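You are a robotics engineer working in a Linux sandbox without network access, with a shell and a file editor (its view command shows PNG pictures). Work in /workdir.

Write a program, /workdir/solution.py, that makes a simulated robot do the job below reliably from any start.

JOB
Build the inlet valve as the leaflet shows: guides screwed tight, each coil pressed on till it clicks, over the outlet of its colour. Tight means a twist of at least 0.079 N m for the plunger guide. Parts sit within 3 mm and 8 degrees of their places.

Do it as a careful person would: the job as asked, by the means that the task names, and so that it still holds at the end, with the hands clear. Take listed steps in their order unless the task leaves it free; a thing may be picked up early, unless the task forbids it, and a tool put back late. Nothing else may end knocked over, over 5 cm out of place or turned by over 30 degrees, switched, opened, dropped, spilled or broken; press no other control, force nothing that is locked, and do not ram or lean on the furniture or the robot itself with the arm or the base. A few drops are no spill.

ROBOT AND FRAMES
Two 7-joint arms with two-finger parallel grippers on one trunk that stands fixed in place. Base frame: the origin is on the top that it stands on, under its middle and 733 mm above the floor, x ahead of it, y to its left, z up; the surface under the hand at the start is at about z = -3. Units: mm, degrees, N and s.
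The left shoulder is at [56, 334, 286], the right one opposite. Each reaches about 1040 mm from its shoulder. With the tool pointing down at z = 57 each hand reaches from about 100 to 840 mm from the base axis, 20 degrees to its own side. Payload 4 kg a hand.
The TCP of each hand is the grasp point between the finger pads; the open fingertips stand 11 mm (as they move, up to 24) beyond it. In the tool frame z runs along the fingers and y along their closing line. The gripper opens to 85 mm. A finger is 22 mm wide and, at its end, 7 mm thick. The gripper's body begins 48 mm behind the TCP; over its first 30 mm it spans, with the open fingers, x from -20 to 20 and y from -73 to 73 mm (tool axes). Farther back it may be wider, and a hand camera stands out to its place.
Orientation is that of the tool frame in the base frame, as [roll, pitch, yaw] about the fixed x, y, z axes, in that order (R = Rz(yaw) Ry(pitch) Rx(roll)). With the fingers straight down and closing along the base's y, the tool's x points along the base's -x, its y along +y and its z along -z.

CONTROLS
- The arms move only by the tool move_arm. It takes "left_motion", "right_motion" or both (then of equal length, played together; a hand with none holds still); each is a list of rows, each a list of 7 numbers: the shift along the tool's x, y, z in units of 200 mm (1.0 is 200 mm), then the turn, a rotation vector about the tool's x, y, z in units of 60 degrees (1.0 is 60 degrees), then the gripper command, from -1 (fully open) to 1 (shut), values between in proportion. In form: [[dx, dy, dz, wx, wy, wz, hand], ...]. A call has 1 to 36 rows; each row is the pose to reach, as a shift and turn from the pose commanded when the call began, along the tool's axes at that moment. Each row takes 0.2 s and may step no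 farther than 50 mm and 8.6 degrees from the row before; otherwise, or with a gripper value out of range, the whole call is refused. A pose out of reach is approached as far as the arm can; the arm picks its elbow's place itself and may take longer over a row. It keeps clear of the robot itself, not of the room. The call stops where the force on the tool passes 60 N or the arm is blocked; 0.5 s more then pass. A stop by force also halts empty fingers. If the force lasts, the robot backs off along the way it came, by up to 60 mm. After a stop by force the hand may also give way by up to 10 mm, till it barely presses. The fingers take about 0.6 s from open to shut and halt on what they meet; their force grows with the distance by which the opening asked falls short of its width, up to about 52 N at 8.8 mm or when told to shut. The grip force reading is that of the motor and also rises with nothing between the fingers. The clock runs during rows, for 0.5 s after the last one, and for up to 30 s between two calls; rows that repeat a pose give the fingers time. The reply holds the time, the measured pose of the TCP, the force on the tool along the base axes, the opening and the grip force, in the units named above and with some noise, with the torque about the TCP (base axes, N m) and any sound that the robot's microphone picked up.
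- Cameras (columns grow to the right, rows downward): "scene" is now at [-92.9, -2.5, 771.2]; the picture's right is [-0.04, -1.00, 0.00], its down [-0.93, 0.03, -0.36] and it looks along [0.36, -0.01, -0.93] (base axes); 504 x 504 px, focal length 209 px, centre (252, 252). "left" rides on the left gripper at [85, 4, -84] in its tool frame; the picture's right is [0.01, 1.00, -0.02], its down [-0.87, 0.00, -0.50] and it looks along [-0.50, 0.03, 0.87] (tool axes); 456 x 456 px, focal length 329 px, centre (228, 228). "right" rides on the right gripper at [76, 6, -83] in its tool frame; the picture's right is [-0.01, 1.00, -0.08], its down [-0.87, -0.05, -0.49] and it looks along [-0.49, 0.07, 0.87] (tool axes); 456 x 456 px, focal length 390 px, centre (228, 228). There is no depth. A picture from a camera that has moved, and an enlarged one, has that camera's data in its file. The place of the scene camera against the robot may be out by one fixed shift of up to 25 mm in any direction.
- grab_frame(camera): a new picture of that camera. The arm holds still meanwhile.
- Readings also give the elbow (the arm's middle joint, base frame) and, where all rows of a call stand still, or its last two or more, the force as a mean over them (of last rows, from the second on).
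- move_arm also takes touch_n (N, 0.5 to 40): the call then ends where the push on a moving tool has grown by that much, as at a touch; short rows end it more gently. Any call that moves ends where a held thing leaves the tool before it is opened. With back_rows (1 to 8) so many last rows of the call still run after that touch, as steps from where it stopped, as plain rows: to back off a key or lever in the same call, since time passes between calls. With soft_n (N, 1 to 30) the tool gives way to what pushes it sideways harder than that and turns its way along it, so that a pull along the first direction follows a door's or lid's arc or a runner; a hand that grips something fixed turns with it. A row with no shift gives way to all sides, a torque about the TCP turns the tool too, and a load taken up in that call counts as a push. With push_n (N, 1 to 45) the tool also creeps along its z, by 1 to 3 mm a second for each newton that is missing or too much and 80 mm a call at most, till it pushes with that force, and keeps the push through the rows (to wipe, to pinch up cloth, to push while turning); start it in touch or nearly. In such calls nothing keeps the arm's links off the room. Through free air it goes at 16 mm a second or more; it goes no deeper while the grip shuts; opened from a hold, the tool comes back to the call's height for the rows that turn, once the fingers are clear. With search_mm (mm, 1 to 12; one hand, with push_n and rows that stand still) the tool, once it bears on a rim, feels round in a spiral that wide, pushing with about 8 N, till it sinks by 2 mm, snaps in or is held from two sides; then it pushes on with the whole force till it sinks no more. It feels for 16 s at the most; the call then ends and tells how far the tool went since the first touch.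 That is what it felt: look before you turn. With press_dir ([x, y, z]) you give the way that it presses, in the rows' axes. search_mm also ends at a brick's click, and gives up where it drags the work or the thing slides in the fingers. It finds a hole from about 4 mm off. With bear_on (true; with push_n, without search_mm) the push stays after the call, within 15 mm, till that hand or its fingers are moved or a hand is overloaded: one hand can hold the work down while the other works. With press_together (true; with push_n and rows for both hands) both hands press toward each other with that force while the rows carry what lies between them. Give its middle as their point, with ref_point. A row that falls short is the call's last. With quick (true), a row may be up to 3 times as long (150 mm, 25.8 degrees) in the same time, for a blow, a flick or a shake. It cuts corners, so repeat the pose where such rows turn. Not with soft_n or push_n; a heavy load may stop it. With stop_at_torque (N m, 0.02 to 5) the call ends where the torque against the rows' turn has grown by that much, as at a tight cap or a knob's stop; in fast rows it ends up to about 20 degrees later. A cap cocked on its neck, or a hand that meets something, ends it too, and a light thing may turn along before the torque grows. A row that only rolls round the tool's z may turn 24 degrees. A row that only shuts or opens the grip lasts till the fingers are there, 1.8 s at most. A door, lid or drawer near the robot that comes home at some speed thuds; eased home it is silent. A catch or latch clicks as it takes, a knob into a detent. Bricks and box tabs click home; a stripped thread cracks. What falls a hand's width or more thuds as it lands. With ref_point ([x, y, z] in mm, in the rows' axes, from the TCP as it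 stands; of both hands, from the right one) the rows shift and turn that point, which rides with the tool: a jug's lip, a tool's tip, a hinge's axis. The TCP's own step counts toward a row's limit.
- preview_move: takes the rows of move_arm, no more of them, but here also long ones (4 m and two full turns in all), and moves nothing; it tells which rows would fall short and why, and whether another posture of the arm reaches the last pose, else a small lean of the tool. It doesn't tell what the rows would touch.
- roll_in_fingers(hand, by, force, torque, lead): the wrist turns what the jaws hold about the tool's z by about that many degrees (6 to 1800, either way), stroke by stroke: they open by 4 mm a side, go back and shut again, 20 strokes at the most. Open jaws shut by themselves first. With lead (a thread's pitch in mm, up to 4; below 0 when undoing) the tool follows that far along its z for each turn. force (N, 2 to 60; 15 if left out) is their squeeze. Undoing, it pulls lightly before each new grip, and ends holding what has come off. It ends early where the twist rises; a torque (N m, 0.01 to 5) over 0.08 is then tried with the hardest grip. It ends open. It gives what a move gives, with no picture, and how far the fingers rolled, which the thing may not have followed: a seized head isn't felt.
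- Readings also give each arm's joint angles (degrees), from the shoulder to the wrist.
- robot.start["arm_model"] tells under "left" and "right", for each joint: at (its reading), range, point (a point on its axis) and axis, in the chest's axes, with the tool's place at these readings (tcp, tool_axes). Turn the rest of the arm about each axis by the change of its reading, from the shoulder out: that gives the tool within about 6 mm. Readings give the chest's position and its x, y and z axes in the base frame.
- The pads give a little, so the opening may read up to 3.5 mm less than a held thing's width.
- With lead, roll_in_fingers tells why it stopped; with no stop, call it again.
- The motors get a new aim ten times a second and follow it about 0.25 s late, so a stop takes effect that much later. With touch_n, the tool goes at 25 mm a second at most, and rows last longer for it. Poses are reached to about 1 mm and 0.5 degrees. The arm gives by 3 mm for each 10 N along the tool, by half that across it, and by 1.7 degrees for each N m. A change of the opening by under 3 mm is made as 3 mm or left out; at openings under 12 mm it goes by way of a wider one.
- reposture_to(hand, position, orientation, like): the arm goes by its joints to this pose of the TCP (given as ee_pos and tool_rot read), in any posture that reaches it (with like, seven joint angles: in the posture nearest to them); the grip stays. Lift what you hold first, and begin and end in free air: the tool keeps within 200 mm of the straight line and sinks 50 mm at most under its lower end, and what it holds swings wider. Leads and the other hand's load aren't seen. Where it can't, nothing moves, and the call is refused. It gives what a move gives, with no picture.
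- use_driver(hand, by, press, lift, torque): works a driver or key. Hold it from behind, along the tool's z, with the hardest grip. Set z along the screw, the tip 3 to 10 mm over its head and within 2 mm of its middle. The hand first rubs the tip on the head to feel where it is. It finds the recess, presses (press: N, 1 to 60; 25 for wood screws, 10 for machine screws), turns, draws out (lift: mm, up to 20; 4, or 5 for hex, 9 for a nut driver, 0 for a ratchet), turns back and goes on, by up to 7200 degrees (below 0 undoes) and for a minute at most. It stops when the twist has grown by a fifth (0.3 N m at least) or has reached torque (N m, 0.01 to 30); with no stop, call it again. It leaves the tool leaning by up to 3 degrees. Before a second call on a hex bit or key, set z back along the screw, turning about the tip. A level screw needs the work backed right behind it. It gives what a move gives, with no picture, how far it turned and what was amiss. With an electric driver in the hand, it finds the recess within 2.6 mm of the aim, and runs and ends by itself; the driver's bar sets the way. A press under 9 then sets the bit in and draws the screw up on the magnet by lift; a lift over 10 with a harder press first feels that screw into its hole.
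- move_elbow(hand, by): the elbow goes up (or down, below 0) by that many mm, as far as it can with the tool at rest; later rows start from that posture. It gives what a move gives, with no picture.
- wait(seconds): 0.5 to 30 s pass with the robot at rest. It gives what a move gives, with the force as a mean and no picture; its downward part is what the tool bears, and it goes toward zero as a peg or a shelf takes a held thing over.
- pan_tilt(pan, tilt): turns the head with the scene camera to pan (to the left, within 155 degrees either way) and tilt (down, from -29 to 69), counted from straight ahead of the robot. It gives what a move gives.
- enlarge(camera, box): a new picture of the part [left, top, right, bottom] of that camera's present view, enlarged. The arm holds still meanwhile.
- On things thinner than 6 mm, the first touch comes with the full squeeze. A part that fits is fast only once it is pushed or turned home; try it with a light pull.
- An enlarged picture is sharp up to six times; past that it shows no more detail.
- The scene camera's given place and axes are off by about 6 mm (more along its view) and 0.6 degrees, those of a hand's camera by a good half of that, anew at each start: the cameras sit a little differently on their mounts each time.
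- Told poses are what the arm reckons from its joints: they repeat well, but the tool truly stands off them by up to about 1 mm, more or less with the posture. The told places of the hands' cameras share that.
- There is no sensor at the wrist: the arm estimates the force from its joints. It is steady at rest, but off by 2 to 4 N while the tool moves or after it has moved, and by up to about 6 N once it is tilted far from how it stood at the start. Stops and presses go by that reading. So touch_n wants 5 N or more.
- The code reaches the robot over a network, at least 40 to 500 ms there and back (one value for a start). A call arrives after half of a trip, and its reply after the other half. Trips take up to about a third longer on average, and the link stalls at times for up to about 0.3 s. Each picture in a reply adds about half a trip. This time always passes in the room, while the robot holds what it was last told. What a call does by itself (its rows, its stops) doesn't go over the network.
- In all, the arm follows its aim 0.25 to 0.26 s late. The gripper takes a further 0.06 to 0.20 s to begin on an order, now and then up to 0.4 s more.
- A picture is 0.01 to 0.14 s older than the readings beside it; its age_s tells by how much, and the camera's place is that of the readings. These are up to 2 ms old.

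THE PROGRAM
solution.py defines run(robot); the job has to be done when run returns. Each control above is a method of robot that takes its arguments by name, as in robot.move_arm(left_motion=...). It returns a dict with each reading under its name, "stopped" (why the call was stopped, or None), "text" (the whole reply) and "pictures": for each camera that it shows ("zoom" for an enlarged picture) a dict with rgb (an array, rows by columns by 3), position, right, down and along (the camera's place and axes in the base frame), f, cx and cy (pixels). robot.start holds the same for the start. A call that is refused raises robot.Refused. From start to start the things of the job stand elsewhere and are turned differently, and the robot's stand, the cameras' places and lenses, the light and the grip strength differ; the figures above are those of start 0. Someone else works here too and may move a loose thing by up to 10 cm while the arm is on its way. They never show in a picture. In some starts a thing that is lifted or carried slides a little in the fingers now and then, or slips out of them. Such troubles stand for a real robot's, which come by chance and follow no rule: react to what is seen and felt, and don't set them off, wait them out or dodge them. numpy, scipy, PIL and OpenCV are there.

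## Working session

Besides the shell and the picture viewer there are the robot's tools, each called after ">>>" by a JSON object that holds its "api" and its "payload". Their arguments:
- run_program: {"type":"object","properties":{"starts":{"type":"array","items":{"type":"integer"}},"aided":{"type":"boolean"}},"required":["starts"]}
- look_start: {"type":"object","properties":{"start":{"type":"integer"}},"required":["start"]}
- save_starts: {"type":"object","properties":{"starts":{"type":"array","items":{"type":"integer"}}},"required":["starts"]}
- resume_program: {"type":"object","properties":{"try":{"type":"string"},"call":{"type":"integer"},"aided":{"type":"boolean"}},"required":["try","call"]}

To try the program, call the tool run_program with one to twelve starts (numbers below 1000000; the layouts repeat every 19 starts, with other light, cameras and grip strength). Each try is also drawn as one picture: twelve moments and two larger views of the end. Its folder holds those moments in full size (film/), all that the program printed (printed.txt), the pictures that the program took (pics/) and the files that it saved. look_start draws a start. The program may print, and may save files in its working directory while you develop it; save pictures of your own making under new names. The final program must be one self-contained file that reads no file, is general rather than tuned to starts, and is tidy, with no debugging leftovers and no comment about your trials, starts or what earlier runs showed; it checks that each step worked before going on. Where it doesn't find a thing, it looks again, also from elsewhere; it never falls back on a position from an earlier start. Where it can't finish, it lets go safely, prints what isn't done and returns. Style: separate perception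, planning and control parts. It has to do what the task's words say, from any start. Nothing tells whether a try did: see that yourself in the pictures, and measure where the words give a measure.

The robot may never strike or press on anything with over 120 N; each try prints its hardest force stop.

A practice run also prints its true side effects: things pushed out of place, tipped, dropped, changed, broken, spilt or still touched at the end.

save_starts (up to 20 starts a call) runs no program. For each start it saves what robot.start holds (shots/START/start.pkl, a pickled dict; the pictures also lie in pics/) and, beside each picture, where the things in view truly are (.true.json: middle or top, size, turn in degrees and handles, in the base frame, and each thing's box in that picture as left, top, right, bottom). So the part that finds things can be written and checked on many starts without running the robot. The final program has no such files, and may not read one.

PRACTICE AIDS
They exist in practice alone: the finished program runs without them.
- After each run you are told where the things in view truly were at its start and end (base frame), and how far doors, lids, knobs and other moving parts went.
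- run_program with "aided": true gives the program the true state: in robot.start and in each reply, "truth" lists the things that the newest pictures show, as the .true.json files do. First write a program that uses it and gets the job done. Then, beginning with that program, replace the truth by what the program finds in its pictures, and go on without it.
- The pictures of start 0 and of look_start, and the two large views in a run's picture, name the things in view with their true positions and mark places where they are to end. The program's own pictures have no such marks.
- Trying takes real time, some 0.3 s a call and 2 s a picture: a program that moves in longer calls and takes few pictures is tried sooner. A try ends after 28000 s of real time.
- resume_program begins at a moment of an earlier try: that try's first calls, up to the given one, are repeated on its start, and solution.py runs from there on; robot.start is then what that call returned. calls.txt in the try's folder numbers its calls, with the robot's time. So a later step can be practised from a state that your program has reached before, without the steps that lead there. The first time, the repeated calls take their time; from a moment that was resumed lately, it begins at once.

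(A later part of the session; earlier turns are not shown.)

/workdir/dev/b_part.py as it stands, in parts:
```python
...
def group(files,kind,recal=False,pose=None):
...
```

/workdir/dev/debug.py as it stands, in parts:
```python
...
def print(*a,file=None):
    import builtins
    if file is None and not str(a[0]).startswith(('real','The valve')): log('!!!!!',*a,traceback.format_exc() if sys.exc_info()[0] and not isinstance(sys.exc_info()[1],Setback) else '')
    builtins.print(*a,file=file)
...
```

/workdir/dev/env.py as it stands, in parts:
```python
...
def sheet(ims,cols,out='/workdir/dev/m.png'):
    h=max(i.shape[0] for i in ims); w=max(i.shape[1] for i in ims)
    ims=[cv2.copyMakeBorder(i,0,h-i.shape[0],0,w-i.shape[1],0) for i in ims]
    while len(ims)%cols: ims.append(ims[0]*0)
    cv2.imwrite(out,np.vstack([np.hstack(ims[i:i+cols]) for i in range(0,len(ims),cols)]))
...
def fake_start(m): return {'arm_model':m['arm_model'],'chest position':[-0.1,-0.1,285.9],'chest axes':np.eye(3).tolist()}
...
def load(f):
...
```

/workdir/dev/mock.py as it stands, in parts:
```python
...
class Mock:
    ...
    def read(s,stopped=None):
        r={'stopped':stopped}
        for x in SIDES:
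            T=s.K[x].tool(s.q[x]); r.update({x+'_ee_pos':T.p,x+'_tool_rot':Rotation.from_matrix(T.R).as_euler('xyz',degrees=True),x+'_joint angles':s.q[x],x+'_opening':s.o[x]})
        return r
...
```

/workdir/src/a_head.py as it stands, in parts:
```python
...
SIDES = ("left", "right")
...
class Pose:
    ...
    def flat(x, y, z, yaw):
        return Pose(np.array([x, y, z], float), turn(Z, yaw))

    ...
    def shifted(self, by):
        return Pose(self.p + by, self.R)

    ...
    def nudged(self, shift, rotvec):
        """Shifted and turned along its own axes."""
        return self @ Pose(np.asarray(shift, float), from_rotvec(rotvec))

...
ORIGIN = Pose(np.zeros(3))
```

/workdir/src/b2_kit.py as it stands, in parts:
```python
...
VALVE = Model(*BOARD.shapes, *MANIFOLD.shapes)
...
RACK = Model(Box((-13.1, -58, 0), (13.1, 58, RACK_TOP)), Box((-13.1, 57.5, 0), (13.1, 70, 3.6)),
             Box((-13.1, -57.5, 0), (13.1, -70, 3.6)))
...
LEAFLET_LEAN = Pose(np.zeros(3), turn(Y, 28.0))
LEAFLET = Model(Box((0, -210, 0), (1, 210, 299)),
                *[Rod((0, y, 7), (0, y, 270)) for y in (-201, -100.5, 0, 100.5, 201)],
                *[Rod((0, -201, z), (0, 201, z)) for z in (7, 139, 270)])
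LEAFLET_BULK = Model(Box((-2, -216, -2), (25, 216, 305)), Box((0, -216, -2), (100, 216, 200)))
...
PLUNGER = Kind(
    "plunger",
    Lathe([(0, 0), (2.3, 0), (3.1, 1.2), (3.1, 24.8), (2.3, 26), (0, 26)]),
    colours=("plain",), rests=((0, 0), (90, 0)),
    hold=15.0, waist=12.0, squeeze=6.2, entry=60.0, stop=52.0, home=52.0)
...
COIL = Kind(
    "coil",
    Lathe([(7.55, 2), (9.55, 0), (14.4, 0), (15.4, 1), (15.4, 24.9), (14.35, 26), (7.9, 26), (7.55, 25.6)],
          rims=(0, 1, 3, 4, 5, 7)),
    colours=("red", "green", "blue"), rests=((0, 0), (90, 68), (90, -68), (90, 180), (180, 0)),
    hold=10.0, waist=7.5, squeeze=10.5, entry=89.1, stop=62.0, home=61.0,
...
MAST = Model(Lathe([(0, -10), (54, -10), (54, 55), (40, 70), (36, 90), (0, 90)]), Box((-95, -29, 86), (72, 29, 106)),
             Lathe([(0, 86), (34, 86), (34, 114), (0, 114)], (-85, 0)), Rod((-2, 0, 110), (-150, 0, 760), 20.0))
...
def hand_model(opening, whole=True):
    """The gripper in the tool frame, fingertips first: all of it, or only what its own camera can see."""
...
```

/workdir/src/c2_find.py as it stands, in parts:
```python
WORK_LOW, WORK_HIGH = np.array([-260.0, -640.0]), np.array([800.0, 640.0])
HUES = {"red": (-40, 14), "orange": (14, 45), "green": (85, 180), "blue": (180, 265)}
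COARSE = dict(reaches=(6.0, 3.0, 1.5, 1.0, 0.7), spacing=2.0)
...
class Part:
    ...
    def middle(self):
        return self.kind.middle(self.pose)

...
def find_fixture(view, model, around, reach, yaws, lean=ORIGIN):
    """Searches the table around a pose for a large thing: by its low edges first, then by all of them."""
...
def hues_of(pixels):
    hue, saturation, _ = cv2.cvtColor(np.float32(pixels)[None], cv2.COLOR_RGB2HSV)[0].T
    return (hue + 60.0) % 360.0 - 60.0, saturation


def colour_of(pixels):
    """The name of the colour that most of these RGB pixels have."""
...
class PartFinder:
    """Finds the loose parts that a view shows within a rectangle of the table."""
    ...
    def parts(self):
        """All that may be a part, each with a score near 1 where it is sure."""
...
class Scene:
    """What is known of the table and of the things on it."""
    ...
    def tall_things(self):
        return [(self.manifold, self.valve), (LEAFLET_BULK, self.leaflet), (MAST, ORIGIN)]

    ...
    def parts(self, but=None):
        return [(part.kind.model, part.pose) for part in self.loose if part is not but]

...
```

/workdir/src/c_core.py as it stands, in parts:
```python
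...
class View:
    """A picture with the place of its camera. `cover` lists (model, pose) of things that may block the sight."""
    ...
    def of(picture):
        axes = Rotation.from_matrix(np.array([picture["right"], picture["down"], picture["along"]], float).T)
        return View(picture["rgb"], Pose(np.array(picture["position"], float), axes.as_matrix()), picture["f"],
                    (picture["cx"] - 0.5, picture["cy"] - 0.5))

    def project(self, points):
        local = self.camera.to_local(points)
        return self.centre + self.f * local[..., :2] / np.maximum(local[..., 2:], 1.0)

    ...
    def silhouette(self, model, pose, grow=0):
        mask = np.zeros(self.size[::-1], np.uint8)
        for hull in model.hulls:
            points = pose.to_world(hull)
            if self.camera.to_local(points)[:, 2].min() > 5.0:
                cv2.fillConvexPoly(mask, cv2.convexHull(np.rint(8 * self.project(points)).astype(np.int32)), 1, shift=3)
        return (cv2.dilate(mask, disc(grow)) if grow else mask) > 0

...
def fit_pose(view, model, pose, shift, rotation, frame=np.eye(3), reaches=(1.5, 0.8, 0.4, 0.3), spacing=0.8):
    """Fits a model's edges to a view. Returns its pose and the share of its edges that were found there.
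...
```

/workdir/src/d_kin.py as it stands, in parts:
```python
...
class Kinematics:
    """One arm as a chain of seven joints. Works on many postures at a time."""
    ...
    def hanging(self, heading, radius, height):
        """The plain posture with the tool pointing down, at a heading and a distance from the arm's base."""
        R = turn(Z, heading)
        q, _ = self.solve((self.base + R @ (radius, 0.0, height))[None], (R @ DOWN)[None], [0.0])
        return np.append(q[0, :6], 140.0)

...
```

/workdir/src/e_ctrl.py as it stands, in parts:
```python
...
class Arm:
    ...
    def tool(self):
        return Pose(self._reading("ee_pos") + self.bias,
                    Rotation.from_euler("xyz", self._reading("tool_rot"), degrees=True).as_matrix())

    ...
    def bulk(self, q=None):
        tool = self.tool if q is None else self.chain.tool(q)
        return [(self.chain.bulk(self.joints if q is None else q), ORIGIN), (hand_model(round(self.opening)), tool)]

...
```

View /workdir/dev/m.png

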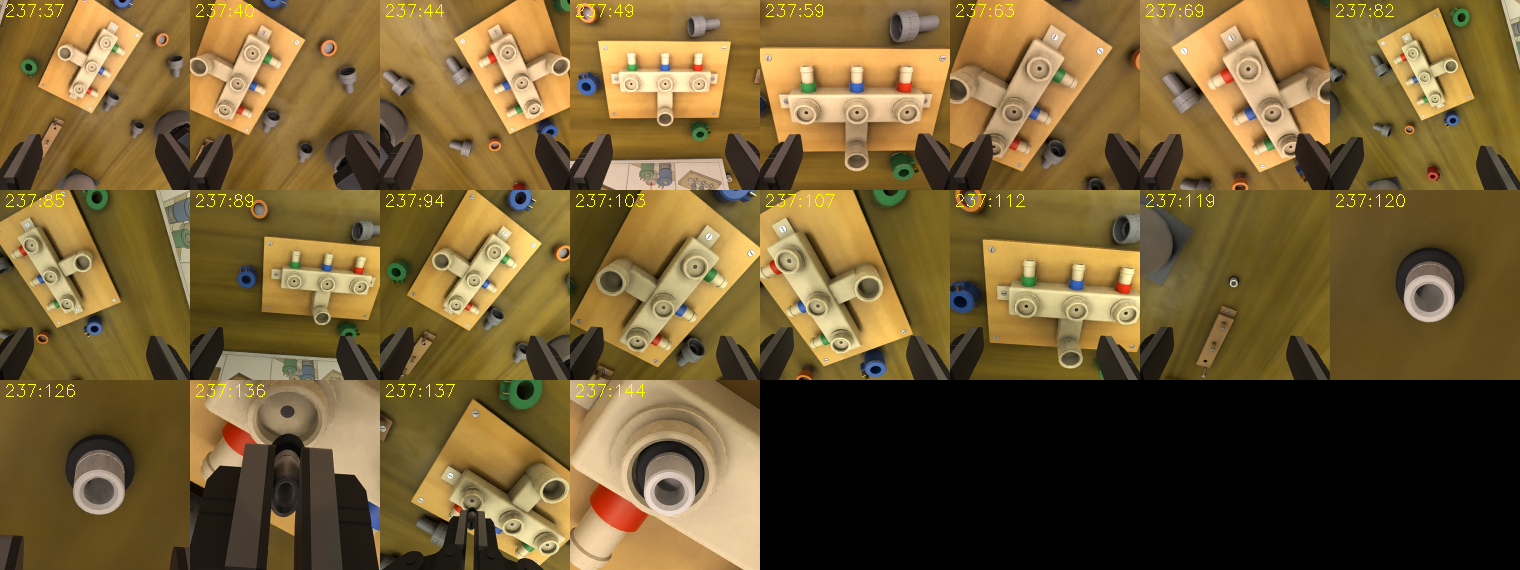

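```bash
cd /workdir && cat src/b2_kit.py | sed -n 1,200p; sed -n 1,140p src/c_core.py
```

```text
# ======================================================================== the kit and the robot's bulk

# The valve's frame lies on the table under the middle seat, with x toward the inlet.
SEATS = [np.array([0.0, y, 0.0]) for y in (52.0, 0.0, -52.0)]
SEAT_RIM = 50.8
INLET = np.array([56.0, 0.0, 0.0])
COLLAR = np.array([-22.5, 0.0, 35.0])
BOARD_TOP = 14.2
BOARD = Model(Box((-60, -105, 0), (80, 105, BOARD_TOP)))
MANIFOLD = Model(
    *[Lathe([(0, 38), (14.1, 38), (14.1, 40.1), (11.2, 42.5), (11.1, 50.6), (9.6, SEAT_RIM), (8.7, 49.2), (8.6, 45.8),
             (1.4, 45.8), (0, 45.8)], seat[:2], rims=(2, 4, 6, 8)) for seat in SEATS],
    Lathe([(0, 17), (13.2, 17), (13.2, 57.6), (11.15, 58), (9.9, 56.8), (9.9, 44), (0, 44)], INLET[:2], (2, 3, 4)),
    Box((-16.6, -71.4, 16.8), (16.4, 71.4, 38.3)), Box((15, -12.8, 16.8), (50, 12.8, 34.2)),
    Box((-9, -90, 17.6), (9, 90, 18.6)),
    *[Box(seat + (-46, -7.8, 19), seat + (-17, 7.8, 35.5), plain=True) for seat in SEATS],
    *[Lathe([(0, 14), (3.25, 14), (3.25, 15.3), (0, 15.3)], (x, y), rims=(2,)) for x in (-50, 70) for y in (-95, 95)])
VALVE = Model(*BOARD.shapes, *MANIFOLD.shapes)

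RACK_FLOOR, RACK_TOP = 4.0, 11.3
RACK = Model(Box((-13.1, -58, 0), (13.1, 58, RACK_TOP)), Box((-13.1, 57.5, 0), (13.1, 70, 3.6)),
             Box((-13.1, -57.5, 0), (13.1, -70, 3.6)))
RACK_FACE = Model(Box((-13.1, -58, RACK_TOP), (13.1, 58, RACK_TOP)))

# The leaflet's frame lies in the middle of its lower edge, with z up the sheet.
LEAFLET_LEAN = Pose(np.zeros(3), turn(Y, 28.0))
LEAFLET = Model(Box((0, -210, 0), (1, 210, 299)),
                *[Rod((0, y, 7), (0, y, 270)) for y in (-201, -100.5, 0, 100.5, 201)],
                *[Rod((0, -201, z), (0, 201, z)) for z in (7, 139, 270)])
LEAFLET_BULK = Model(Box((-2, -216, -2), (25, 216, 305)), Box((0, -216, -2), (100, 216, 200)))
WALL = Model(Box((215, -1500, 0), (400, 1500, 1500)))


@dataclass(eq=False)
class Kind:
    """A kind of part. Heights count from its foot, as it stands the right way up."""
    name: str
    body: Lathe
    colours: tuple
    rests: tuple        # the (tilt, spin) in which it can rest on a table
    hold: float         # height of the fingertips when it is gripped by its top
    waist: float        # and how high the fingers reach when it is gripped by its foot
    squeeze: float      # by how much the opening asked falls short of its width
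    entry: float        # its foot's height over the table where it first meets the valve
    stop: float         # where a light push ends
    home: float         # and where it finally sits
    terminals: tuple = ()   # a coil's plug block and its thin tabs
    soft: bool = False      # whether it squashes between the fingers

    def __post_init__(self):
        self.model = Model(self.body, *self.terminals)
        self.corners = Model(self.body, *self.terminals[:1]).corners    # those that it can rest on
        self.length = self.body.top
        self.width = self.width_between(self.hold, self.length)

    def width_between(self, low, high):
        return 2.0 * max(r for r, bottom, top in self.body.drums if bottom < high and top > low)

    def pinch(self, width):
        """The opening to ask for where it is so wide; a soft part gives way in proportion to its width."""
        return width - self.squeeze * (width / self.width if self.soft else 1.0)

    def middle(self, pose):
        return pose.advanced(self.length / 2).p

    def lowest(self, pose):
        return pose.to_world(self.corners)[:, 2].min()

    def resting(self, x, y, level, yaw, tilt=0.0, spin=0.0):
        """Its pose when it rests on a level with its middle over (x, y)."""
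        R = turn(Y, tilt) @ turn(Z, spin)
        low = (self.corners @ R[2]).min() + 0.04 * self.body.radius * abs(R[0, 2])
        return Pose.flat(x, y, level, yaw) @ Pose(np.array([-R[0, 2] * self.length / 2, 0.0, -low]), R)


DIAPHRAGM = Kind(
    "diaphragm",
    Lathe([(0, 0), (7.2, 0), (8.07, 1.1), (8.07, 3.4), (5.8, 4.2), (5.8, 13.75), (5.4, 14), (4.3, 14), (3.35, 13.2),
           (3.35, 6), (0, 6)], rims=(2, 3, 4, 5, 7, 8)),
    colours=("plain",), rests=((0, 0), (103, 0), (180, 0)),
    hold=7.5, waist=5.0, squeeze=8.0, entry=SEAT_RIM, stop=46.0, home=46.0, soft=True)
PLUNGER = Kind(
    "plunger",
    Lathe([(0, 0), (2.3, 0), (3.1, 1.2), (3.1, 24.8), (2.3, 26), (0, 26)]),
    colours=("plain",), rests=((0, 0), (90, 0)),
    hold=15.0, waist=12.0, squeeze=6.2, entry=60.0, stop=52.0, home=52.0)
GUIDE = Kind(
    "guide",
    Lathe([(11.45, 1), (12.6, 0), (14.05, 0.45), (14.3, 1.5), (14.3, 17.3), (13.5, 18.1), (7.25, 18.1), (7.25, 44.5),
           (5.6, 46.1), (0, 46.1), (0, 43), (4, 43), (4, 18), (6.5, 12), (11.4, 12)], rims=(0, 2, 4, 6, 7, 8)),
    colours=("plain",), rests=((0, 0), (103, 0), (90, 0)),
    hold=26.0, waist=18.0, squeeze=10.0, entry=72.0, stop=46.0, home=43.0)
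COIL = Kind(
    "coil",
    Lathe([(7.55, 2), (9.55, 0), (14.4, 0), (15.4, 1), (15.4, 24.9), (14.35, 26), (7.9, 26), (7.55, 25.6)],
          rims=(0, 1, 3, 4, 5, 7)),
    colours=("red", "green", "blue"), rests=((0, 0), (90, 68), (90, -68), (90, 180), (180, 0)),
    hold=10.0, waist=7.5, squeeze=10.5, entry=89.1, stop=62.0, home=61.0,
    terminals=(Box((14.5, -8, 9), (20.9, 8, 22)), Box((14.3, 4.1, 22), (20.7, 4.9, 30.3)),
               Box((14.3, -4.1, 22), (20.7, -4.9, 30.3))))
SIEVE = Kind(
    "sieve",
    Lathe([(0, 0), (9.5, 0), (9.5, 11), (12.45, 11), (12.45, 20), (8.35, 20), (8.35, 11), (0, 11)], rims=(1, 3, 4, 5)),
    colours=("orange",), rests=((0, 0), (90, 0), (75, 0), (180, 0)),
    hold=13.0, waist=9.0, squeeze=6.0, entry=58.0, stop=47.0, home=47.0)
KINDS = (DIAPHRAGM, PLUNGER, GUIDE, COIL, SIEVE)
SHADED_PLUNGER = replace(PLUNGER, body=Lathe(PLUNGER.body.outline, rims=(1, 2, 4)))     # as it shows between fingers
THREAD_LEAD = 1.5
TIGHT = 0.079       # N m

MAST = Model(Lathe([(0, -10), (54, -10), (54, 55), (40, 70), (36, 90), (0, 90)]), Box((-95, -29, 86), (72, 29, 106)),
             Lathe([(0, 86), (34, 86), (34, 114), (0, 114)], (-85, 0)), Rod((-2, 0, 110), (-150, 0, 760), 20.0))


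def fingertip(opening):
    """How far the fingertips stand beyond the TCP."""
    return np.sqrt(57.5 ** 2 - (opening / 2 - 5.5) ** 2) - 33.0


@lru_cache
def hand_model(opening, whole=True):
    """The gripper in the tool frame, fingertips first: all of it, or only what its own camera can see."""
    y, z = opening / 2, fingertip(opening)
    finger = [((-11, y, z - 38), (11, y + 7, z)), ((-7, y + 7, z - 42), (7, y + 14, z - 8)),
              ((-13, y, z - 56), (13, y + 35, z - 40)), ((-10, 30, -97), (10, 76, z - 56))]
    boxes = [Box(np.multiply(low, (1, s, 1)), np.multiply(high, (1, s, 1))) for low, high in finger for s in (1, -1)]
    behind = [Box((-56, -15, -126), (-30, 15, -86)), Box((-38, -38, -175), (38, 38, -100)),
              Box((66, -17, -137), (100, 17, -86)), Box((0, -48, -175), (80, 48, -137))]
    return Model(*boxes, Box((-20, -42, -100), (20, 42, -48)), *(behind if whole else ()))


# ======================================================================== perception


class View:
    """A picture with the place of its camera. `cover` lists (model, pose) of things that may block the sight."""
    TONES = np.array([[0.33, 0.33, 0.33], [1.0, -1.0, 0.0], [0.4, 0.4, -0.8]], np.float32)

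    def __init__(self, rgb, camera, f, centre, cover=()):
        self.rgb, self.camera, self.f, self.centre = np.asarray(rgb), camera, f, np.asarray(centre, float)
        self.told, self.cover = camera, list(cover)
        self.size = np.array(self.rgb.shape[1::-1])

    @staticmethod
    def of(picture):
        axes = Rotation.from_matrix(np.array([picture["right"], picture["down"], picture["along"]], float).T)
        return View(picture["rgb"], Pose(np.array(picture["position"], float), axes.as_matrix()), picture["f"],
                    (picture["cx"] - 0.5, picture["cy"] - 0.5))

    def project(self, points):
        local = self.camera.to_local(points)
        return self.centre + self.f * local[..., :2] / np.maximum(local[..., 2:], 1.0)

    def on_plane(self, pixels, height, up=Z):
        """Where the lines of sight through these pixels meet the plane at a height along `up`."""
        xy = (np.asarray(pixels, float) - self.centre) / self.f
        rays = np.concatenate([xy, np.ones(xy.shape[:-1] + (1,))], -1) @ self.camera.R.T
        return self.camera.p + rays * (height - self.camera.p @ up) / np.minimum(rays @ up, -1e-3)[..., None]

    def pixels_per_mm(self, point):
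        return self.f / max(self.camera.to_local(point)[2], 1.0)

    def holds(self, pixels, border=2.0):
        return np.all((pixels > border) & (pixels < self.size - 1 - border), axis=-1)

    def levelled(self, z, scale, low, high):
        """The same sight redrawn as from straight above: a rectangle on the level z, at `scale` pixels a mm."""
        eye = self.camera.p
        camera, f, centre = Pose(eye, np.array([-Y, -X, -Z]).T), scale * (eye[2] - z), scale * (high - eye[:2])[::-1]
        rows, cols = (np.arange(count) / scale for count in np.ceil(scale * (high - low)))
        top_row = (*high, z) - np.outer(cols, Y)
        pixels = np.array([np.float32(self.project(top_row - row * X)) for row in rows])
        source, shrink = self.rgb.astype(np.float32, order="C"), self.f / (eye[2] - z) / scale
        if shrink > 1.5:
            cv2.GaussianBlur(source, (0, 0), 0.35 * shrink, dst=source)
        view = View(cv2.remap(source, pixels, None, cv2.INTER_LINEAR, None, cv2.BORDER_REPLICATE), camera, f, centre)
        view.shown = self.holds(pixels, 0.0)
        return view

    def shrunk(self, size):
        share = size / self.size[0]
        rgb = cv2.resize(np.float32(self.rgb), (size, size), interpolation=cv2.INTER_AREA)
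        return View(rgb, self.camera, share * self.f, share * (self.centre + 0.5) - 0.5, self.cover)

    def cropped(self, corner, size):
        rgb = cv2.getRectSubPix(self.rgb, (size, size), tuple(corner + (size - 1) / 2))
        return View(rgb, self.camera, self.f, self.centre - corner)

    def around(self, point, size):
        """The square piece of the picture, at most so many pixels wide, that lies best around a point."""
        size = int(min(size, *self.size))
        return self.cropped(np.clip(np.rint(self.project(point) - size / 2), 0, self.size - size), size)

    def silhouette(self, model, pose, grow=0):
        mask = np.zeros(self.size[::-1], np.uint8)
        for hull in model.hulls:
            points = pose.to_world(hull)
            if self.camera.to_local(points)[:, 2].min() > 5.0:
                cv2.fillConvexPoly(mask, cv2.convexHull(np.rint(8 * self.project(points)).astype(np.int32)), 1, shift=3)
        return (cv2.dilate(mask, disc(grow)) if grow else mask) > 0

    def clear(self, points, of=None):
        """Which points lie in the picture with nothing in front of them; `of` is the model that they belong to."""
        shown = self.holds(self.project(points))
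        for other, at in self.cover:
            if other is not of and shown.any():
                shown[shown] = ~other.hides(at.to_local(points[shown]), at.to_local(self.camera.p))
        return shown

    def outline(self, model, pose, spacing):
        """The model's visible edge points (model frame), their pixels, and the edges' normals in the picture."""
        points, tangents = model.edges(pose.to_local(self.camera.p), spacing)
        shown = self.clear(pose.to_world(points), model)
        points, tangents = points[shown], tangents[shown]
        pixels = self.project(pose.to_world(points))
        along = unit(self.project(pose.to_world(points + 0.1 * tangents)) - pixels)
        return points, pixels, along[:, ::-1] * [1, -1]

    @cached_property
    def tones(self):
        """Brightness and two colour differences, on a scale that depends little on the light."""
        light = cv2.GaussianBlur(np.float32(self.rgb), (0, 0), 0.7)
        light += 0.25 * self.rgb.mean() + 1.0
        return np.log(light, out=light) @ self.TONES.T

    @cached_property
    def edge_field(self):
        """Edge directions as doubled-angle vectors, of a length near 1 at a clear edge."""
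        gx, gy = (cv2.Sobel(self.tones, -1, *d, scale=0.125) for d in ((1, 0), (0, 1)))
        xx, xy, yy = ((a * b).sum(axis=2) for a, b in ((gx, gx), (gx, gy), (gy, gy)))
        floor = max(0.02 ** 2, 6.0 * float(np.median(xx + yy)))
        return cv2.GaussianBlur(np.dstack([xx - yy, 2 * xy]) / (xx + yy + floor)[..., None], (0, 0), 0.6)

    def edge_template(self, model, pose, spacing, below=np.inf):
        """The model's edges under a height, in the form of the edge field."""
        points, pixels, normals = self.outline(model, pose, spacing)
        keep = pose.to_world(points)[:, 2] < below
        (cols, rows), (nx, ny) = np.rint(pixels[keep]).astype(int).T, normals[keep].T
        template = np.zeros_like(self.edge_field)
        np.add.at(template, (rows, cols), np.column_stack([nx * nx - ny * ny, 2 * nx * ny]) / max(keep.sum(), 1))
        return template

    def matches(self, image, template, point, reach, count=1, up=Z):
        """Slides a template over an image by up to `reach` mm: the best level shifts of `point`, with scores."""
        steps = int(np.ceil(reach * self.pixels_per_mm(point)))
        left, top, width, height = cv2.boundingRect(template.any(axis=2).astype(np.uint8))
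        window = cv2.warpAffine(image, np.float32([[1, 0, steps - left], [0, 1, steps - top]]),
                                (width + 2 * steps, height + 2 * steps), flags=cv2.INTER_NEAREST)
        for rank in range(count if width else 0):
            if not rank:
                scores = cv2.matchTemplate(window, template[top:top + height, left:left + width], cv2.TM_CCORR)
            _, score, _, best = cv2.minMaxLoc(scores)
            cv2.circle(scores, best, 10, -1.0, -1)
            yield self.on_plane(self.project(point) + best - steps, point @ up, up) - point, score

    def nearest_edges(self, pixels, normals, reach):
        """For each point the step along its normal (pixels) to the best edge within reach, and its clearness."""
        pitch = max(0.5, reach / 12.0)
        steps = np.arange(-np.ceil(reach / pitch) - 2, np.ceil(reach / pitch) + 3) * pitch
        line = pixels[:, None] + steps[:, None] * normals[:, None]
        aside = (normals[:, ::-1] * [1, -1])[:, None]
        left, profile, right = (cv2.remap(self.tones, (line + k * aside).astype(np.float32), None, cv2.INTER_CUBIC,
                                          borderMode=cv2.BORDER_REPLICATE) for k in (-1.5, 0.0, 1.5))
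        profile = (left + profile + right) / 3.0
        slope = norm(profile[:, 2:] - profile[:, :-2]) / (2 * pitch)
        before, middle, after = slope[:, :-2], slope[:, 1:-1], slope[:, 2:]
        clearness = middle ** 2 / (middle ** 2 + norm(right - left)[:, 2:-2] ** 2 + 0.015 ** 2)
        clearness *= (middle >= before) & (middle > after)
        best = np.arange(len(pixels)), (middle * clearness * np.exp(-(steps[2:-2] / reach) ** 2)).argmax(axis=1)
```

```bash
cd /workdir && cat > dev/t_col.py <<'EOF'
"""t_col.py: caches the first survey of runs (fixtures found), for testing the finder offline"""
exec(open('/workdir/dev/env.py').read())
def first_survey(run):
    fs=sorted(glob.glob(run+'/pics/*_zoom.json'),key=lambda f:int(os.path.basename(f).split('_')[0]))
    k=[int(os.path.basename(f).split('_')[0]) for f in fs]; n=1
    while n<len(k) and k[n]==k[0]+n: n+=1
    T=[dict(json.load(open(f)),rgb=cv2.imread(f[:-4]+'png')[...,::-1]) for f in fs[:n]]
    cols=len({t['cx'] for t in T})
    pic=dict(T[0],rgb=np.vstack([np.hstack([t['rgb'] for t in T[i:i+cols]]) for i in range(0,n,cols)]))
    view=View.of(pic)
    m=pickle.load(open(sorted(glob.glob('/workdir/data/m*.pkl'))[0],'rb')); st=fake_start(m); del m
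    robot=[]
    for s in SIDES:
        K=Kinematics(st,s); q=K.hanging(105*np.sign(K.base[1]),290,400); robot+=[(K.bulk(q),ORIGIN),(hand_model(85),K.tool(q))]
    cache='/workdir/data/fix_'+os.path.basename(run)+'.pkl'
    if os.path.exists(cache):
        view.camera,valve,leaflet,rack=(Pose(*x) for x in pickle.load(open(cache,'rb')))
    else:
        view.cover=robot+[(MAST,ORIGIN)]
        valve,_=find_fixture(view,VALVE,Pose.flat(300,0,-4,0),500.,range(0,360,4))
        valve,share=fit_pose(view,VALVE,valve,(20,20,30),(1,1,5),**COARSE)
        rise=(-4-valve.p[2])*Z; view.camera,valve=view.camera.shifted(rise),Pose.flat(*(valve.p+rise),valve.yaw); view.cover.append((VALVE,valve))
        leaflet,_=find_fixture(view,LEAFLET,valve.nudged((220,0,0),(0,0,0)),220.,range(-20,21,2),LEAFLET_LEAN)
        view.cover.append((LEAFLET_BULK,leaflet))
        rack,_=find_fixture(view,RACK,valve,450.,range(0,180,4))
        pickle.dump([(x.p,x.R) for x in (view.camera,valve,leaflet,rack)],open(cache,'wb'))
    S=Scene(valve,leaflet); S.rack=rack
    view.cover=robot+S.tall_things()
    return view,S
def tag(p): return '%s%s%s(%.0f,%.0f)%.2f'%(p.kind.name[0],p.colour[0] if p.kind is COIL else '','/%d'%p.tilt if p.tilt>5 else '',*p.middle[:2],p.score)
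EOF
cat > dev/t_col1.py <<'EOF'
exec(open('/workdir/dev/t_col.py').read())
view,S=first_survey('/workdir/runs/052_start237')
F=PartFinder(view,S,WORK_LOW,WORK_HIGH,1.2)
ims=[];ms=[]
for p in [(485,210),(434,356),(196,359),(197,-113),(179,61)]:
    c=np.int32(F.flat.project(np.array([*p,3.])))
    sl=np.s_[c[1]-40:c[1]+40,c[0]-40:c[0]+40]
    ims.append(cv2.resize(np.uint8(F.flat.rgb[sl][...,::-1]),None,fx=3,fy=3,interpolation=cv2.INTER_NEAREST))
    ms.append(cv2.resize(np.uint8(F.flat.rgb[sl][...,::-1]*F.odd[sl][...,None]),None,fx=3,fy=3,interpolation=cv2.INTER_NEAREST))
    h,s=hues_of(F.flat.rgb[sl][F.odd[sl]]); hg,sg=hues_of(F.flat.rgb[sl][~F.odd[sl]])
    print(p,'hue',np.percentile(h,[10,50,90]),'sat',np.percentile(s,[10,30,50,70,90]),'orange share',np.mean((s>.55)&(h>14)&(h<=45)),'ground',np.median(hg),np.median(sg))
sheet(ims+ms,5)
EOF
python3 dev/t_col1.py; ls runs | wc -l; ls -d runs/04[3-9]* runs/05* | tr '\n' ' '; df -h /workdir | tail -1
```

```text
(485, 210) hue [24.05 28.29 36.72] sat [0.22 0.28 0.33 0.62 0.72] orange share 0.3475298126064736 ground 38.343903 0.76753783
(434, 356) hue [24.26 28.21 36.46] sat [0.21 0.27 0.32 0.63 0.71] orange share 0.33728813559322035 ground 38.47845 0.7907487
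(196, 359) hue [23.74 26.42 36.01] sat [0.22 0.27 0.31 0.52 0.67] orange share 0.2833333333333333 ground 38.235523 0.7567568
(197, -113) hue [14.71 25.67 30.98] sat [0.25 0.73 0.78 0.81 0.88] orange share 0.780578898225957 ground 37.593246 0.7345947
(179, 61) hue [18.59 22.04 35.82] sat [0.17 0.18 0.19 0.27 0.65] orange share 0.1740246406570842 ground 37.22428 0.72662425
164
runs/043_start200 runs/043_start201 runs/043_start202 runs/043_start203 runs/043_start204 runs/043_start205 runs/043_start206 runs/043_start207 runs/043_start208 runs/043_start209 runs/044_start203 runs/044_start205 runs/044_start207 runs/044_start209 runs/045_start201 runs/045_start205 runs/045_start207 runs/045_start208 runs/046_start210 runs/046_start211 runs/046_start212 runs/046_start213 runs/046_start214 runs/046_start215 runs/046_start216 runs/046_start217 runs/046_start218 runs/046_start219 runs/047_start210 runs/047_start214 runs/048_start220 runs/048_start221 runs/048_start222 runs/048_start223 runs/048_start224 runs/048_start225 runs/048_start226 runs/048_start227 runs/048_start228 runs/048_start229 runs/048_start230 runs/048_start231 runs/049_start229 runs/050_start218 runs/050_start220 runs/050_start224 runs/050_start226 runs/050_start228 runs/050_start229 runs/051_start218 runs/051_start224 runs/051_start226 runs/051_start231 runs/052_start232 runs/052_start233 runs/052_start234 runs/052_start235 runs/052_start236 runs/052_start237 runs/052_start238 runs/052_start239 runs/052_start240 runs/052_start241 runs/052_start242 runs/052_start243 /dev/vda        252G  9.2G   73G  12% /
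```

View /workdir/dev/m.png

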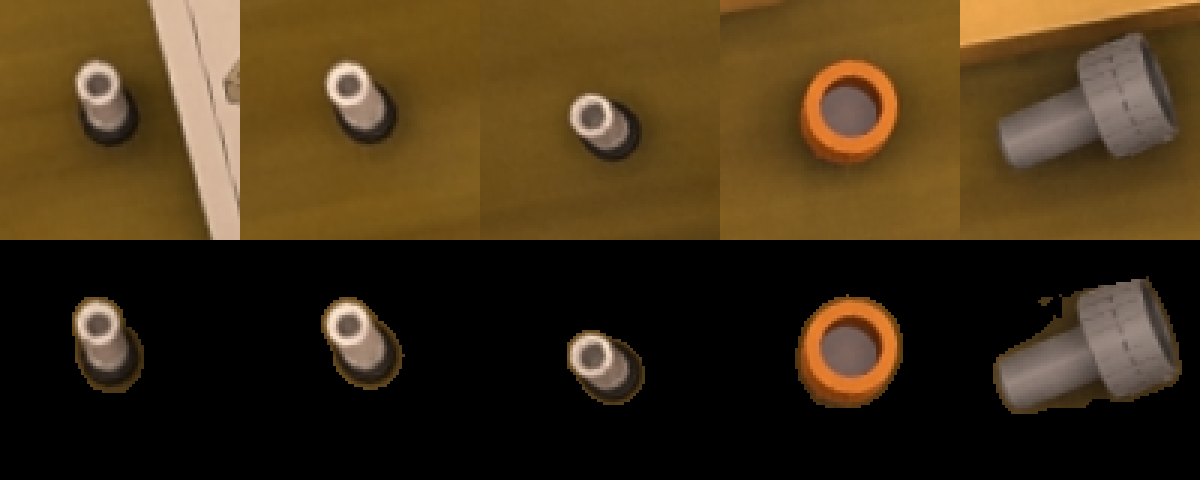

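```bash
cd /workdir && nproc && free -m | head -2 && cat > dev/t_col2.py <<'EOF'
exec(open('/workdir/dev/t_col.py').read())
run=sys.argv[1]
view,S=first_survey(run)
F=PartFinder(view,S,WORK_LOW,WORK_HIGH,1.2)
P=F.parts(); out=[]
depth=cv2.distanceTransform(np.uint8(F.odd),cv2.DIST_L2,3)
for p in P:
    if p.score<0.45 or p.kind is PLUNGER: continue
    m=F.flat.silhouette(p.kind.model,p.pose,3.6)&F.odd
    ring=F.flat.silhouette(p.kind.model,p.pose,14)&F.known&~F.odd
    out.append((tag(p),p.kind.name,p.colour,p.score,F.flat.rgb[m],depth[m]/1.2,F.flat.rgb[ring]))
pickle.dump(out,open('/workdir/data/col_'+os.path.basename(run)+'.pkl','wb'))
print(run[-3:],' '.join(tag(p) for p in P if p.score>=0.62))
EOF
ls -d /workdir/runs/043_* /workdir/runs/046_* /workdir/runs/048_* /workdir/runs/052_* | OMP_NUM_THREADS=1 timeout 570 xargs -n1 -P4 python3 dev/t_col2.py > dev/col_before.txt; wc -l dev/col_before.txt
```

```text
2
               total        used        free      shared  buff/cache   available
Mem:            3984         396        3470          13         385        3588
43 dev/col_before.txtTraceback (most recent call last):
  File "/workdir/dev/t_col2.py", line 3, in <module>
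    view,S=first_survey(run)
           ~~~~~~~~~~~~^^^^^
  File "<string>", line 9, in first_survey
    return _nx.concatenate(arrs, 0, dtype=dtype, casting=casting)
           ~~~~~~~~~~~~~~~^^^^^^^^^^^^^^^^^^^^^^^^^^^^^^^^^^^^^^^
ValueError: all the input array dimensions except for the concatenation axis must match exactly, but along dimension 1, the array at index 0 has size 2016 and the array at index 2 has size 1008
```

```bash
cd /workdir && sort dev/col_before.txt | python3 -c "
import sys,re,collections
for l in sys.stdin:
    a=l.split(); c=collections.Counter(re.match(r'[a-z]+',t).group() for t in a[1:])
    print(a[0],' '.join(f'{k}{v}' for k,v in sorted(c.items())),end=' | ')
"; echo; cat > dev/t_col3.py <<'EOF'
exec(open('/workdir/dev/env.py').read())
import collections
R=collections.defaultdict(list)
def shares(px):
    hue,sat=hues_of(px); strong=sat>np.where((hue>85)&(hue<265),.35,.55)
    return {n:float(np.mean(strong&(hue>lo)&(hue<=hi))) for n,(lo,hi) in HUES.items()}
for f in sorted(glob.glob('/workdir/data/col_*.pkl')):
    for t,k,c,s,px,d,ring in pickle.load(open(f,'rb')):
        if s<0.75: continue
        inner=px[d>=min(2.0,0.6*d.max())]
        a,b=shares(px),shares(inner)
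        h,sa=hues_of(inner)
        key=c if c!='plain' else k
        R[key].append((f[-7:-4],a.get(c,max(a.values())),b.get(c,max(b.values())),np.median(h[sa>.35]) if (sa>.35).any() else 0,np.median(sa),max(v for n,v in b.items() if n!=c),colour_of(ring)))
for k,v in R.items():
    A=np.array([x[1:6] for x in v],float)
    print(k,len(v),'old share',np.percentile(A[:,0],[0,5,50,95,100]),'inner',np.percentile(A[:,1],[0,5,50,95,100]),'\n    hue',np.percentile(A[:,2],[0,5,50,95,100]),'sat',np.percentile(A[:,3],[0,5,50,95,100]),'rival',A[:,4].max(), collections.Counter(x[6] for x in v))
EOF
python3 dev/t_col3.py
```

```text
200 cb1 cg1 cr1 d3 g3 p4 s1 | 201 cb1 cg1 cr1 d3 g3 p6 s1 | 202 cg1 cr1 d3 g3 p4 s1 | 203 cb1 cg1 cr1 d2 g3 p6 s1 | 204 cb1 cg1 cr1 d2 g3 p6 s1 | 205 cb1 cg1 cr1 d2 g3 p5 s1 | 206 cb1 cg1 cr1 d3 g3 p6 s1 | 207 cb1 cg1 cr1 d3 g3 p3 s1 | 208 cb1 cg1 cr1 d3 g3 p8 s1 | 209 cb1 cg1 cr1 d3 g3 p3 s1 | 210 cb1 cg1 cr1 d3 g3 p3 | 211 cb1 cg1 cr1 d3 g3 p5 s1 | 212 cb1 cg1 d3 g3 p3 s1 | 213 cb1 cg1 cr1 d3 g3 p6 s1 | 214 cb1 cg1 cr1 d3 g3 p4 s1 | 215 cb1 cg1 cr1 d3 g3 p4 s1 | 216 cb1 cg1 cr1 d3 g3 p8 s1 | 217 cb1 cg1 cr1 d3 g3 p3 s1 | 218 cb1 cg1 cr1 d3 g3 p4 s1 | 219 cb1 cg1 cr1 d3 g3 p4 s1 | 220 cb1 cg1 cr1 d3 g3 p5 s1 | 221 cg1 cr1 d3 g3 p4 s1 | 222 cb1 cg1 cr1 d2 g3 p5 s1 | 223 cb1 cg1 cr1 d3 g3 p2 s1 | 224 cb1 cg1 cr1 d2 g3 p6 s1 | 225 cb1 cg1 cr1 d3 g3 p3 s1 | 226 cb1 cg1 cr1 d3 g3 p3 s1 | 227 cb1 cg1 cr1 d3 g3 p5 s1 | 228 cb1 cg1 cr1 d3 g3 p4 s1 | 229 cb1 cg1 cr1 d3 g3 p4 | 230 cb1 cg1 cr1 d3 g3 p5 s1 | 231 cb1 cg1 d3 g3 p3 s1 | 232 cb1 cg1 cr1 d3 g3 p4 s1 | 233 cb1 cg1 cr1 d3 g3 p4 s1 | 234 cb1 cg1 cr1 d3 g3 p5 s1 | 236 cb1 cg1 cr1 d3 g3 p4 s1 | 237 cb1 cg1 cr1 d1 g3 p2 s1 | 238 cb1 cg1 cr1 d3 g3 p4 s1 | 239 cb1 cg1 cr1 d3 g3 p6 s1 | 240 cb1 cg1 cr1 d3 g3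 p4 s1 | 241 cb1 cg1 cr1 d2 g3 p4 s1 | 242 cb1 cg1 cr1 d2 g3 p4 s1 | 243 cb1 cg1 cr1 d2 g3 p7 s1 | 
red 41 old share [0.68 0.71 0.81 0.89 0.9 ] inner [0.82 0.84 0.94 0.97 0.98] 
    hue [-3.24 -0.52  7.11 11.   11.52] sat [0.67 0.68 0.77 0.85 0.87] rival 0.17356392835083384 Counter({'orange': 21, 'plain': 19, 'red': 1})
blue 41 old share [0.61 0.62 0.7  0.76 0.78] inner [0.74 0.75 0.84 0.91 0.92] 
    hue [212.09 213.32 218.21 222.91 223.4 ] sat [0.47 0.47 0.54 0.6  0.63] rival 0.008368200836820083 Counter({'plain': 24, 'orange': 16, 'red': 1})
guide 127 old share [0.   0.   0.01 0.11 0.13] inner [0.   0.   0.   0.03 0.06] 
    hue [ 0.    0.   25.51 38.92 45.02] sat [0.04 0.06 0.14 0.22 0.26] rival 0.05784204671857619 Counter({'plain': 64, 'orange': 61, 'red': 2})
green 43 old share [0.59 0.67 0.75 0.8  0.83] inner [0.72 0.8  0.9  0.94 0.96] 
    hue [101.51 106.3  114.66 125.45 128.09] sat [0.4  0.42 0.48 0.52 0.53] rival 0.04077540106951872 Counter({'plain': 23, 'orange': 20})
orange 41 old share [0.7  0.73 0.81 0.86 0.88] inner [0.68 0.68 0.82 0.9  0.96] 
    hue [20.68 21.86 26.42 30.2  32.86] sat [0.62 0.71 0.76 0.82 0.82] rival 0.012725344644750796 Counter({'orange': 22, 'plain': 18, 'red': 1})
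diaphragm 117 old share [0.   0.   0.06 0.24 0.28] inner [0.   0.   0.   0.04 0.1 ] 
    hue [ 0.    0.   27.55 37.82 45.45] sat [0.1  0.12 0.22 0.29 0.32] rival 0.0950920245398773 Counter({'plain': 63, 'orange': 52, 'red': 2})
```

```bash
cd /workdir && cat src/e_ctrl.py
```

```text
# ======================================================================== control


class Setback(Exception):
    """Something went wrong that may be tried again."""


class Refusal(Setback):
    """A move cannot be made; no harm is done."""


class Missing(Setback):
    """A part was not found anywhere."""


# A fit to a picture that shows nothing of use can fail in its arithmetic; that is a setback like any other.
SETBACKS = (Setback, ArithmeticError, LookupError, ValueError, cv2.error)


class Link:
    """The line to the robot, with its latest readings and the number of clicks that it has heard."""

    def __init__(self, robot):
        self.robot, self.readings, self.clicks = robot, dict(robot.start), 0

    def call(self, control, **arguments):
        try:
            reply = getattr(self.robot, control)(**arguments)
        except self.robot.Refused as refusal:
            raise Refusal(f"{control} was refused: {refusal}") from None
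        self.readings.update(reply)
        self.clicks += any(word in str(reply.get("heard")) for word in ("snap", "click"))
        return reply

    def picture(self, camera, box=None):
        if box is None:
            return self.call("grab_frame", camera=camera)["pictures"][camera]
        return self.call("enlarge", camera=camera, box=[int(edge) for edge in box])["pictures"]["zoom"]

    def table_picture(self):
        """The scene camera's view of the table, put together from enlarged tiles."""
        whole = View.of(self.picture("scene"))
        corners = whole.project([(x, y, 0.0) for x in (-170, 720) for y in (-540, 540)])
        low, high, side = corners.min(axis=0), corners.max(axis=0), round(whole.size[0] * whole.f / 1100.0)
        counts = np.minimum(np.ceil((high - low) / side - 0.2).astype(int), whole.size // side)
        left, top = np.clip(np.rint((low + high - counts * side) / 2), 0, whole.size - counts * side)
        tiles = [[self.picture("scene", np.array([left, top] * 2) + side * np.array([i, j, i + 1, j + 1]))
                  for i in range(counts[0])] for j in range(counts[1])]
        return dict(tiles[0][0], rgb=np.vstack([np.hstack([tile["rgb"] for tile in row]) for row in tiles]))


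@dataclass
class Held:
    """A part between the fingers: its pose in the tool frame and its width there."""
    part: Part
    grip: Pose
    width: float


class Arm:
    """One arm with its hand and its camera."""

    def __init__(self, link, side):
        self.link, self.side, self.chain = link, side, Kinematics(link.readings, side)
        self.bias, self.camera_error = np.zeros(3), ORIGIN
        self.asked, self.held = WIDE_OPEN, None
        self.way_out, self.lost_at, self.trail = None, None, deque(maxlen=5)
        self.lens = View.of(link.picture(side))
        self.mount = self.tool.inverse() @ self.lens.told
        self.parking = self.chain.hanging(105.0 * np.sign(self.chain.base[1]), 290.0, 400.0)

    def _reading(self, name):
        return np.array(self.link.readings[f"{self.side}_{name}"], float)

    @property
    def tool(self):
        return Pose(self._reading("ee_pos") + self.bias,
                    Rotation.from_euler("xyz", self._reading("tool_rot"), degrees=True).as_matrix())

    @property
    def joints(self):
        return self._reading("joint angles")

    @property
    def opening(self):
        return float(self._reading("opening"))

    @property
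    def load(self):
        """The pose of the held part."""
        return self.tool @ self.held.grip

    @property
    def squash(self):
        """The fingers' closing line, as long as the share of its width that a soft part has lost between them."""
        return self.held.part.kind.soft * max(0.0, 1.0 - (self.opening + 0.3) / self.held.width) * self.tool.R[:, 1]

    @property
    def is_parked(self):
        return np.abs(self.joints - self.parking)[:4].max() < 15.0

    def bulk(self, q=None):
        tool = self.tool if q is None else self.chain.tool(q)
        return [(self.chain.bulk(self.joints if q is None else q), ORIGIN), (hand_model(round(self.opening)), tool)]

    def is_holding(self):
        return self.held is not None and self.opening > self.asked + 0.8

    def _row(self, pose):
        tool = self.tool
        return [*(tool.to_local(pose.p) / 200.0).tolist(), *(to_rotvec(tool.R.T @ pose.R) / 60.0).tolist(),
                1.0 - 2.0 * self.asked / WIDE_OPEN]

    def _play(self, poses, **options):
        return self._act("move_arm", **{f"{self.side}_motion": [self._row(pose) for pose in poses]}, **options)

    def _act(self, control, **arguments):
        """Carries out a move, makes sure that the load is still there, and tells why the move stopped early."""
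        stopped = self.link.call(control, **arguments)["stopped"]
        if self.held and not self.is_holding():
            name, self.lost_at, self.held = self.held.part.kind.name, self.load.p, None
            raise Setback(f"the {name} slipped out of the fingers")
        return stopped

    def _line(self, goal, step):
        start = self.tool
        count = np.ceil(max(norm(goal.p - start.p) / step, start.turn_to(goal) / 8.0))
        return [start.toward(goal, share) for share in np.linspace(0, 1, int(np.clip(count, 1, 36)) + 1)[1:]]

    def move(self, goal, step=45.0):
        """Moves the tool in a straight line through free air."""
        for _ in range(3):
            stopped = self._play(self._line(goal, step))
            if stopped or norm(self.tool.p - goal.p) < 4.0:
                break
        if stopped or norm(self.tool.p - goal.p) > 8.0:
            raise Setback(f"the {self.side} hand fell short: {stopped or 'out of reach'}")

    def feel(self, goal, force=7.0, step=1.0):
        """Moves the tool slowly toward a pose, and tells whether it touched something on the way."""
        return self._play(self._line(goal, step), touch_n=force) is not None

    def feel_round(self, force, width):
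        """Presses down lightly and circles until what the hand holds sinks in."""
        self._play([self.tool] * 5, push_n=force, press_dir=(self.tool.R.T @ -Z).tolist(), search_mm=width)

    def press_until_click(self, most):
        """Presses ever harder on what lies just under the fingers, and eases off again. Tells whether it clicked."""
        clicks, depth, stopped = self.link.clicks, 0.0, None
        self.feel(self.tool.shifted(-8.0 * Z))
        while self.link.clicks == clicks and self._reading("wrist_force")[2] < most and depth < 36.0 and not stopped:
            rows = self._line(self.tool.shifted(-3.0 * Z), 0.75)
            depth, stopped = depth + 3.0, self._play(rows + 2 * rows[-1:])
        self._play(self._line(self.tool.shifted((depth + 8.0) * Z), 5.0))
        return self.link.clicks > clicks

    def set_opening(self, opening):
        self.asked = float(np.clip(opening, 0.0, WIDE_OPEN))
        self._play([self.tool])

    def open_wide(self):
        if self.asked < WIDE_OPEN and not self.held:
            self.set_opening(WIDE_OPEN)

    def take(self, part, width):
        """Shuts the fingers on a part."""
        self.set_opening(part.kind.pinch(width))
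        self.held = Held(part, self.tool.inverse() @ part.pose, width)
        if not self.is_holding() or self.opening > width + 3.0:
            self.let_go()
            raise Setback(f"the grip on the {part.kind.name} failed")

    def let_go(self):
        width, self.held = self.held.width, None
        self.set_opening(max(self.opening, width) + 8.0)

    def reaches(self, *poses):
        return "every row is in reach" in self.link.call(
            "preview_move", **{f"{self.side}_motion": [self._row(pose) for pose in poses]})

    def reposture(self, q, halvings=2):
        """Goes to a posture by the joints, in shorter legs where the robot finds no way for the whole."""
        tool = self.chain.tool(q)
        try:
            stopped = self._act("reposture_to", hand=self.side, position=tool.p.tolist(), like=q.tolist(),
                                orientation=Rotation.from_matrix(tool.R).as_euler("xyz", degrees=True).tolist())
        except Refusal:
            if not halvings:
                raise
            for leg in ((self.joints + q) / 2, q):
                self.reposture(leg, halvings - 1)
        else:
            if stopped:
                raise Setback(f"the {self.side} arm was stopped: {stopped}")

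    def withdraw(self, step=25.0):
        """Backs out to where it waited before it came close to something."""
        if self.way_out and norm(self.way_out.p - self.tool.p) > 3.0:
            self.move(Pose(self.way_out.p, self.tool.R), step)
        self.way_out = None

    def screw(self, by, torque):
        """Turns what stands between the fingers along its thread, and tells whether the twist rose to the torque."""
        reply = self.link.call("roll_in_fingers", hand=self.side, by=by, force=30, torque=torque,
                               lead=THREAD_LEAD if by > 0 else -THREAD_LEAD)
        self.asked = self.opening
        return "rose to the torque" in str(reply["stopped"])

    def look(self, cover=(), point=None, around=0.0):
        """The camera's whole view or, where a point is given, a close-up of so many mm around it."""
        lens, box = self.lens, None
        if point is not None:
            lens.camera = self.tool @ self.mount @ self.camera_error
            half = min(around * lens.pixels_per_mm(point), lens.size[0] / 2)
            corner = np.floor(np.clip(lens.project(point), half, lens.size - half) - half)
            box = [*corner, *(corner + np.floor(2 * half))]
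        view = View.of(self.link.picture(self.side, box))
        if box and view.pixels_per_mm(point) > CLOSE_UP:
            view = view.shrunk(round(view.size[0] * CLOSE_UP / view.pixels_per_mm(point)))
        view.told = view.told.shifted(self.bias)
        view.camera = view.told @ self.camera_error
        view.cover = [(hand_model(round(self.opening - 2.0), False), self.tool), *cover]
        return view


class Driver:
    """Brings the arms to the poses that the planner chose."""

    def __init__(self, planner):
        self.planner = planner

    def go(self, plan):
        """Takes the plan's arm to its waiting pose; the other arm makes way unless it holds a part."""
        arm, option, other = plan.arm, plan.option, self.planner.other(plan.arm)
        if not other.held:
            try:
                self.park(other)
            except Refusal:
                self.park(arm)
                self.park(other)
        arm.way_out = None
        try:
            if not (self.planner.can_go_straight(plan) and arm.reaches(option.waiting, option.tool)):
                if route := self.planner.low_route(plan):
                    self._follow(arm, route)
                else:
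                    self._swing(arm, self.planner.raised(arm, plan.joints))
                if not arm.reaches(option.waiting, option.tool):
                    raise Refusal(f"the {arm.side} hand cannot reach its goal")
            arm.move(option.waiting)
        except Setback:
            self.planner.failed.append(plan)
            raise
        arm.way_out = option.waiting

    def go_any(self, plans):
        """Follows the first of some plans whose waiting pose can be reached. Returns that plan, or None."""
        for plan in islice(plans, 8):
            with suppress(Refusal):
                self.go(plan)
                return plan
        return None

    def park(self, arm):
        if not arm.is_parked:
            arm.withdraw()
            self._swing(arm, np.append(arm.parking[:6], np.clip(arm.joints[6], -120.0, 120.0)))

    def _swing(self, arm, goal):
        arm.way_out = None
        rise = arm.chain.tool(self.planner.raised(arm, arm.joints)).p - arm.chain.tool(arm.joints).p
        if rise[2] > 5.0:
            arm.trail.append(arm.joints)
            arm.move(arm.tool.shifted(rise))
        route = self.planner.route(arm, goal)
        if route is None:
            raise Refusal(f"there is no free way for the {arm.side} arm")
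        self._follow(arm, route)

    def _follow(self, arm, route):
        for q in route:
            arm.reposture(q)
            arm.trail.append(arm.joints)


def tuck_away(arm):
    """Parks an arm before the scene is known: high up, and swinging close to its base."""
    if arm.tool.p[2] < 380.0:
        arm.move(arm.tool.shifted((390.0 - arm.tool.p[2]) * Z))
    for heading in (0.0, 45.0, 90.0):
        arm.reposture(arm.chain.hanging(heading * np.sign(arm.chain.base[1]), 210.0, 400.0))
    arm.reposture(arm.parking)
```

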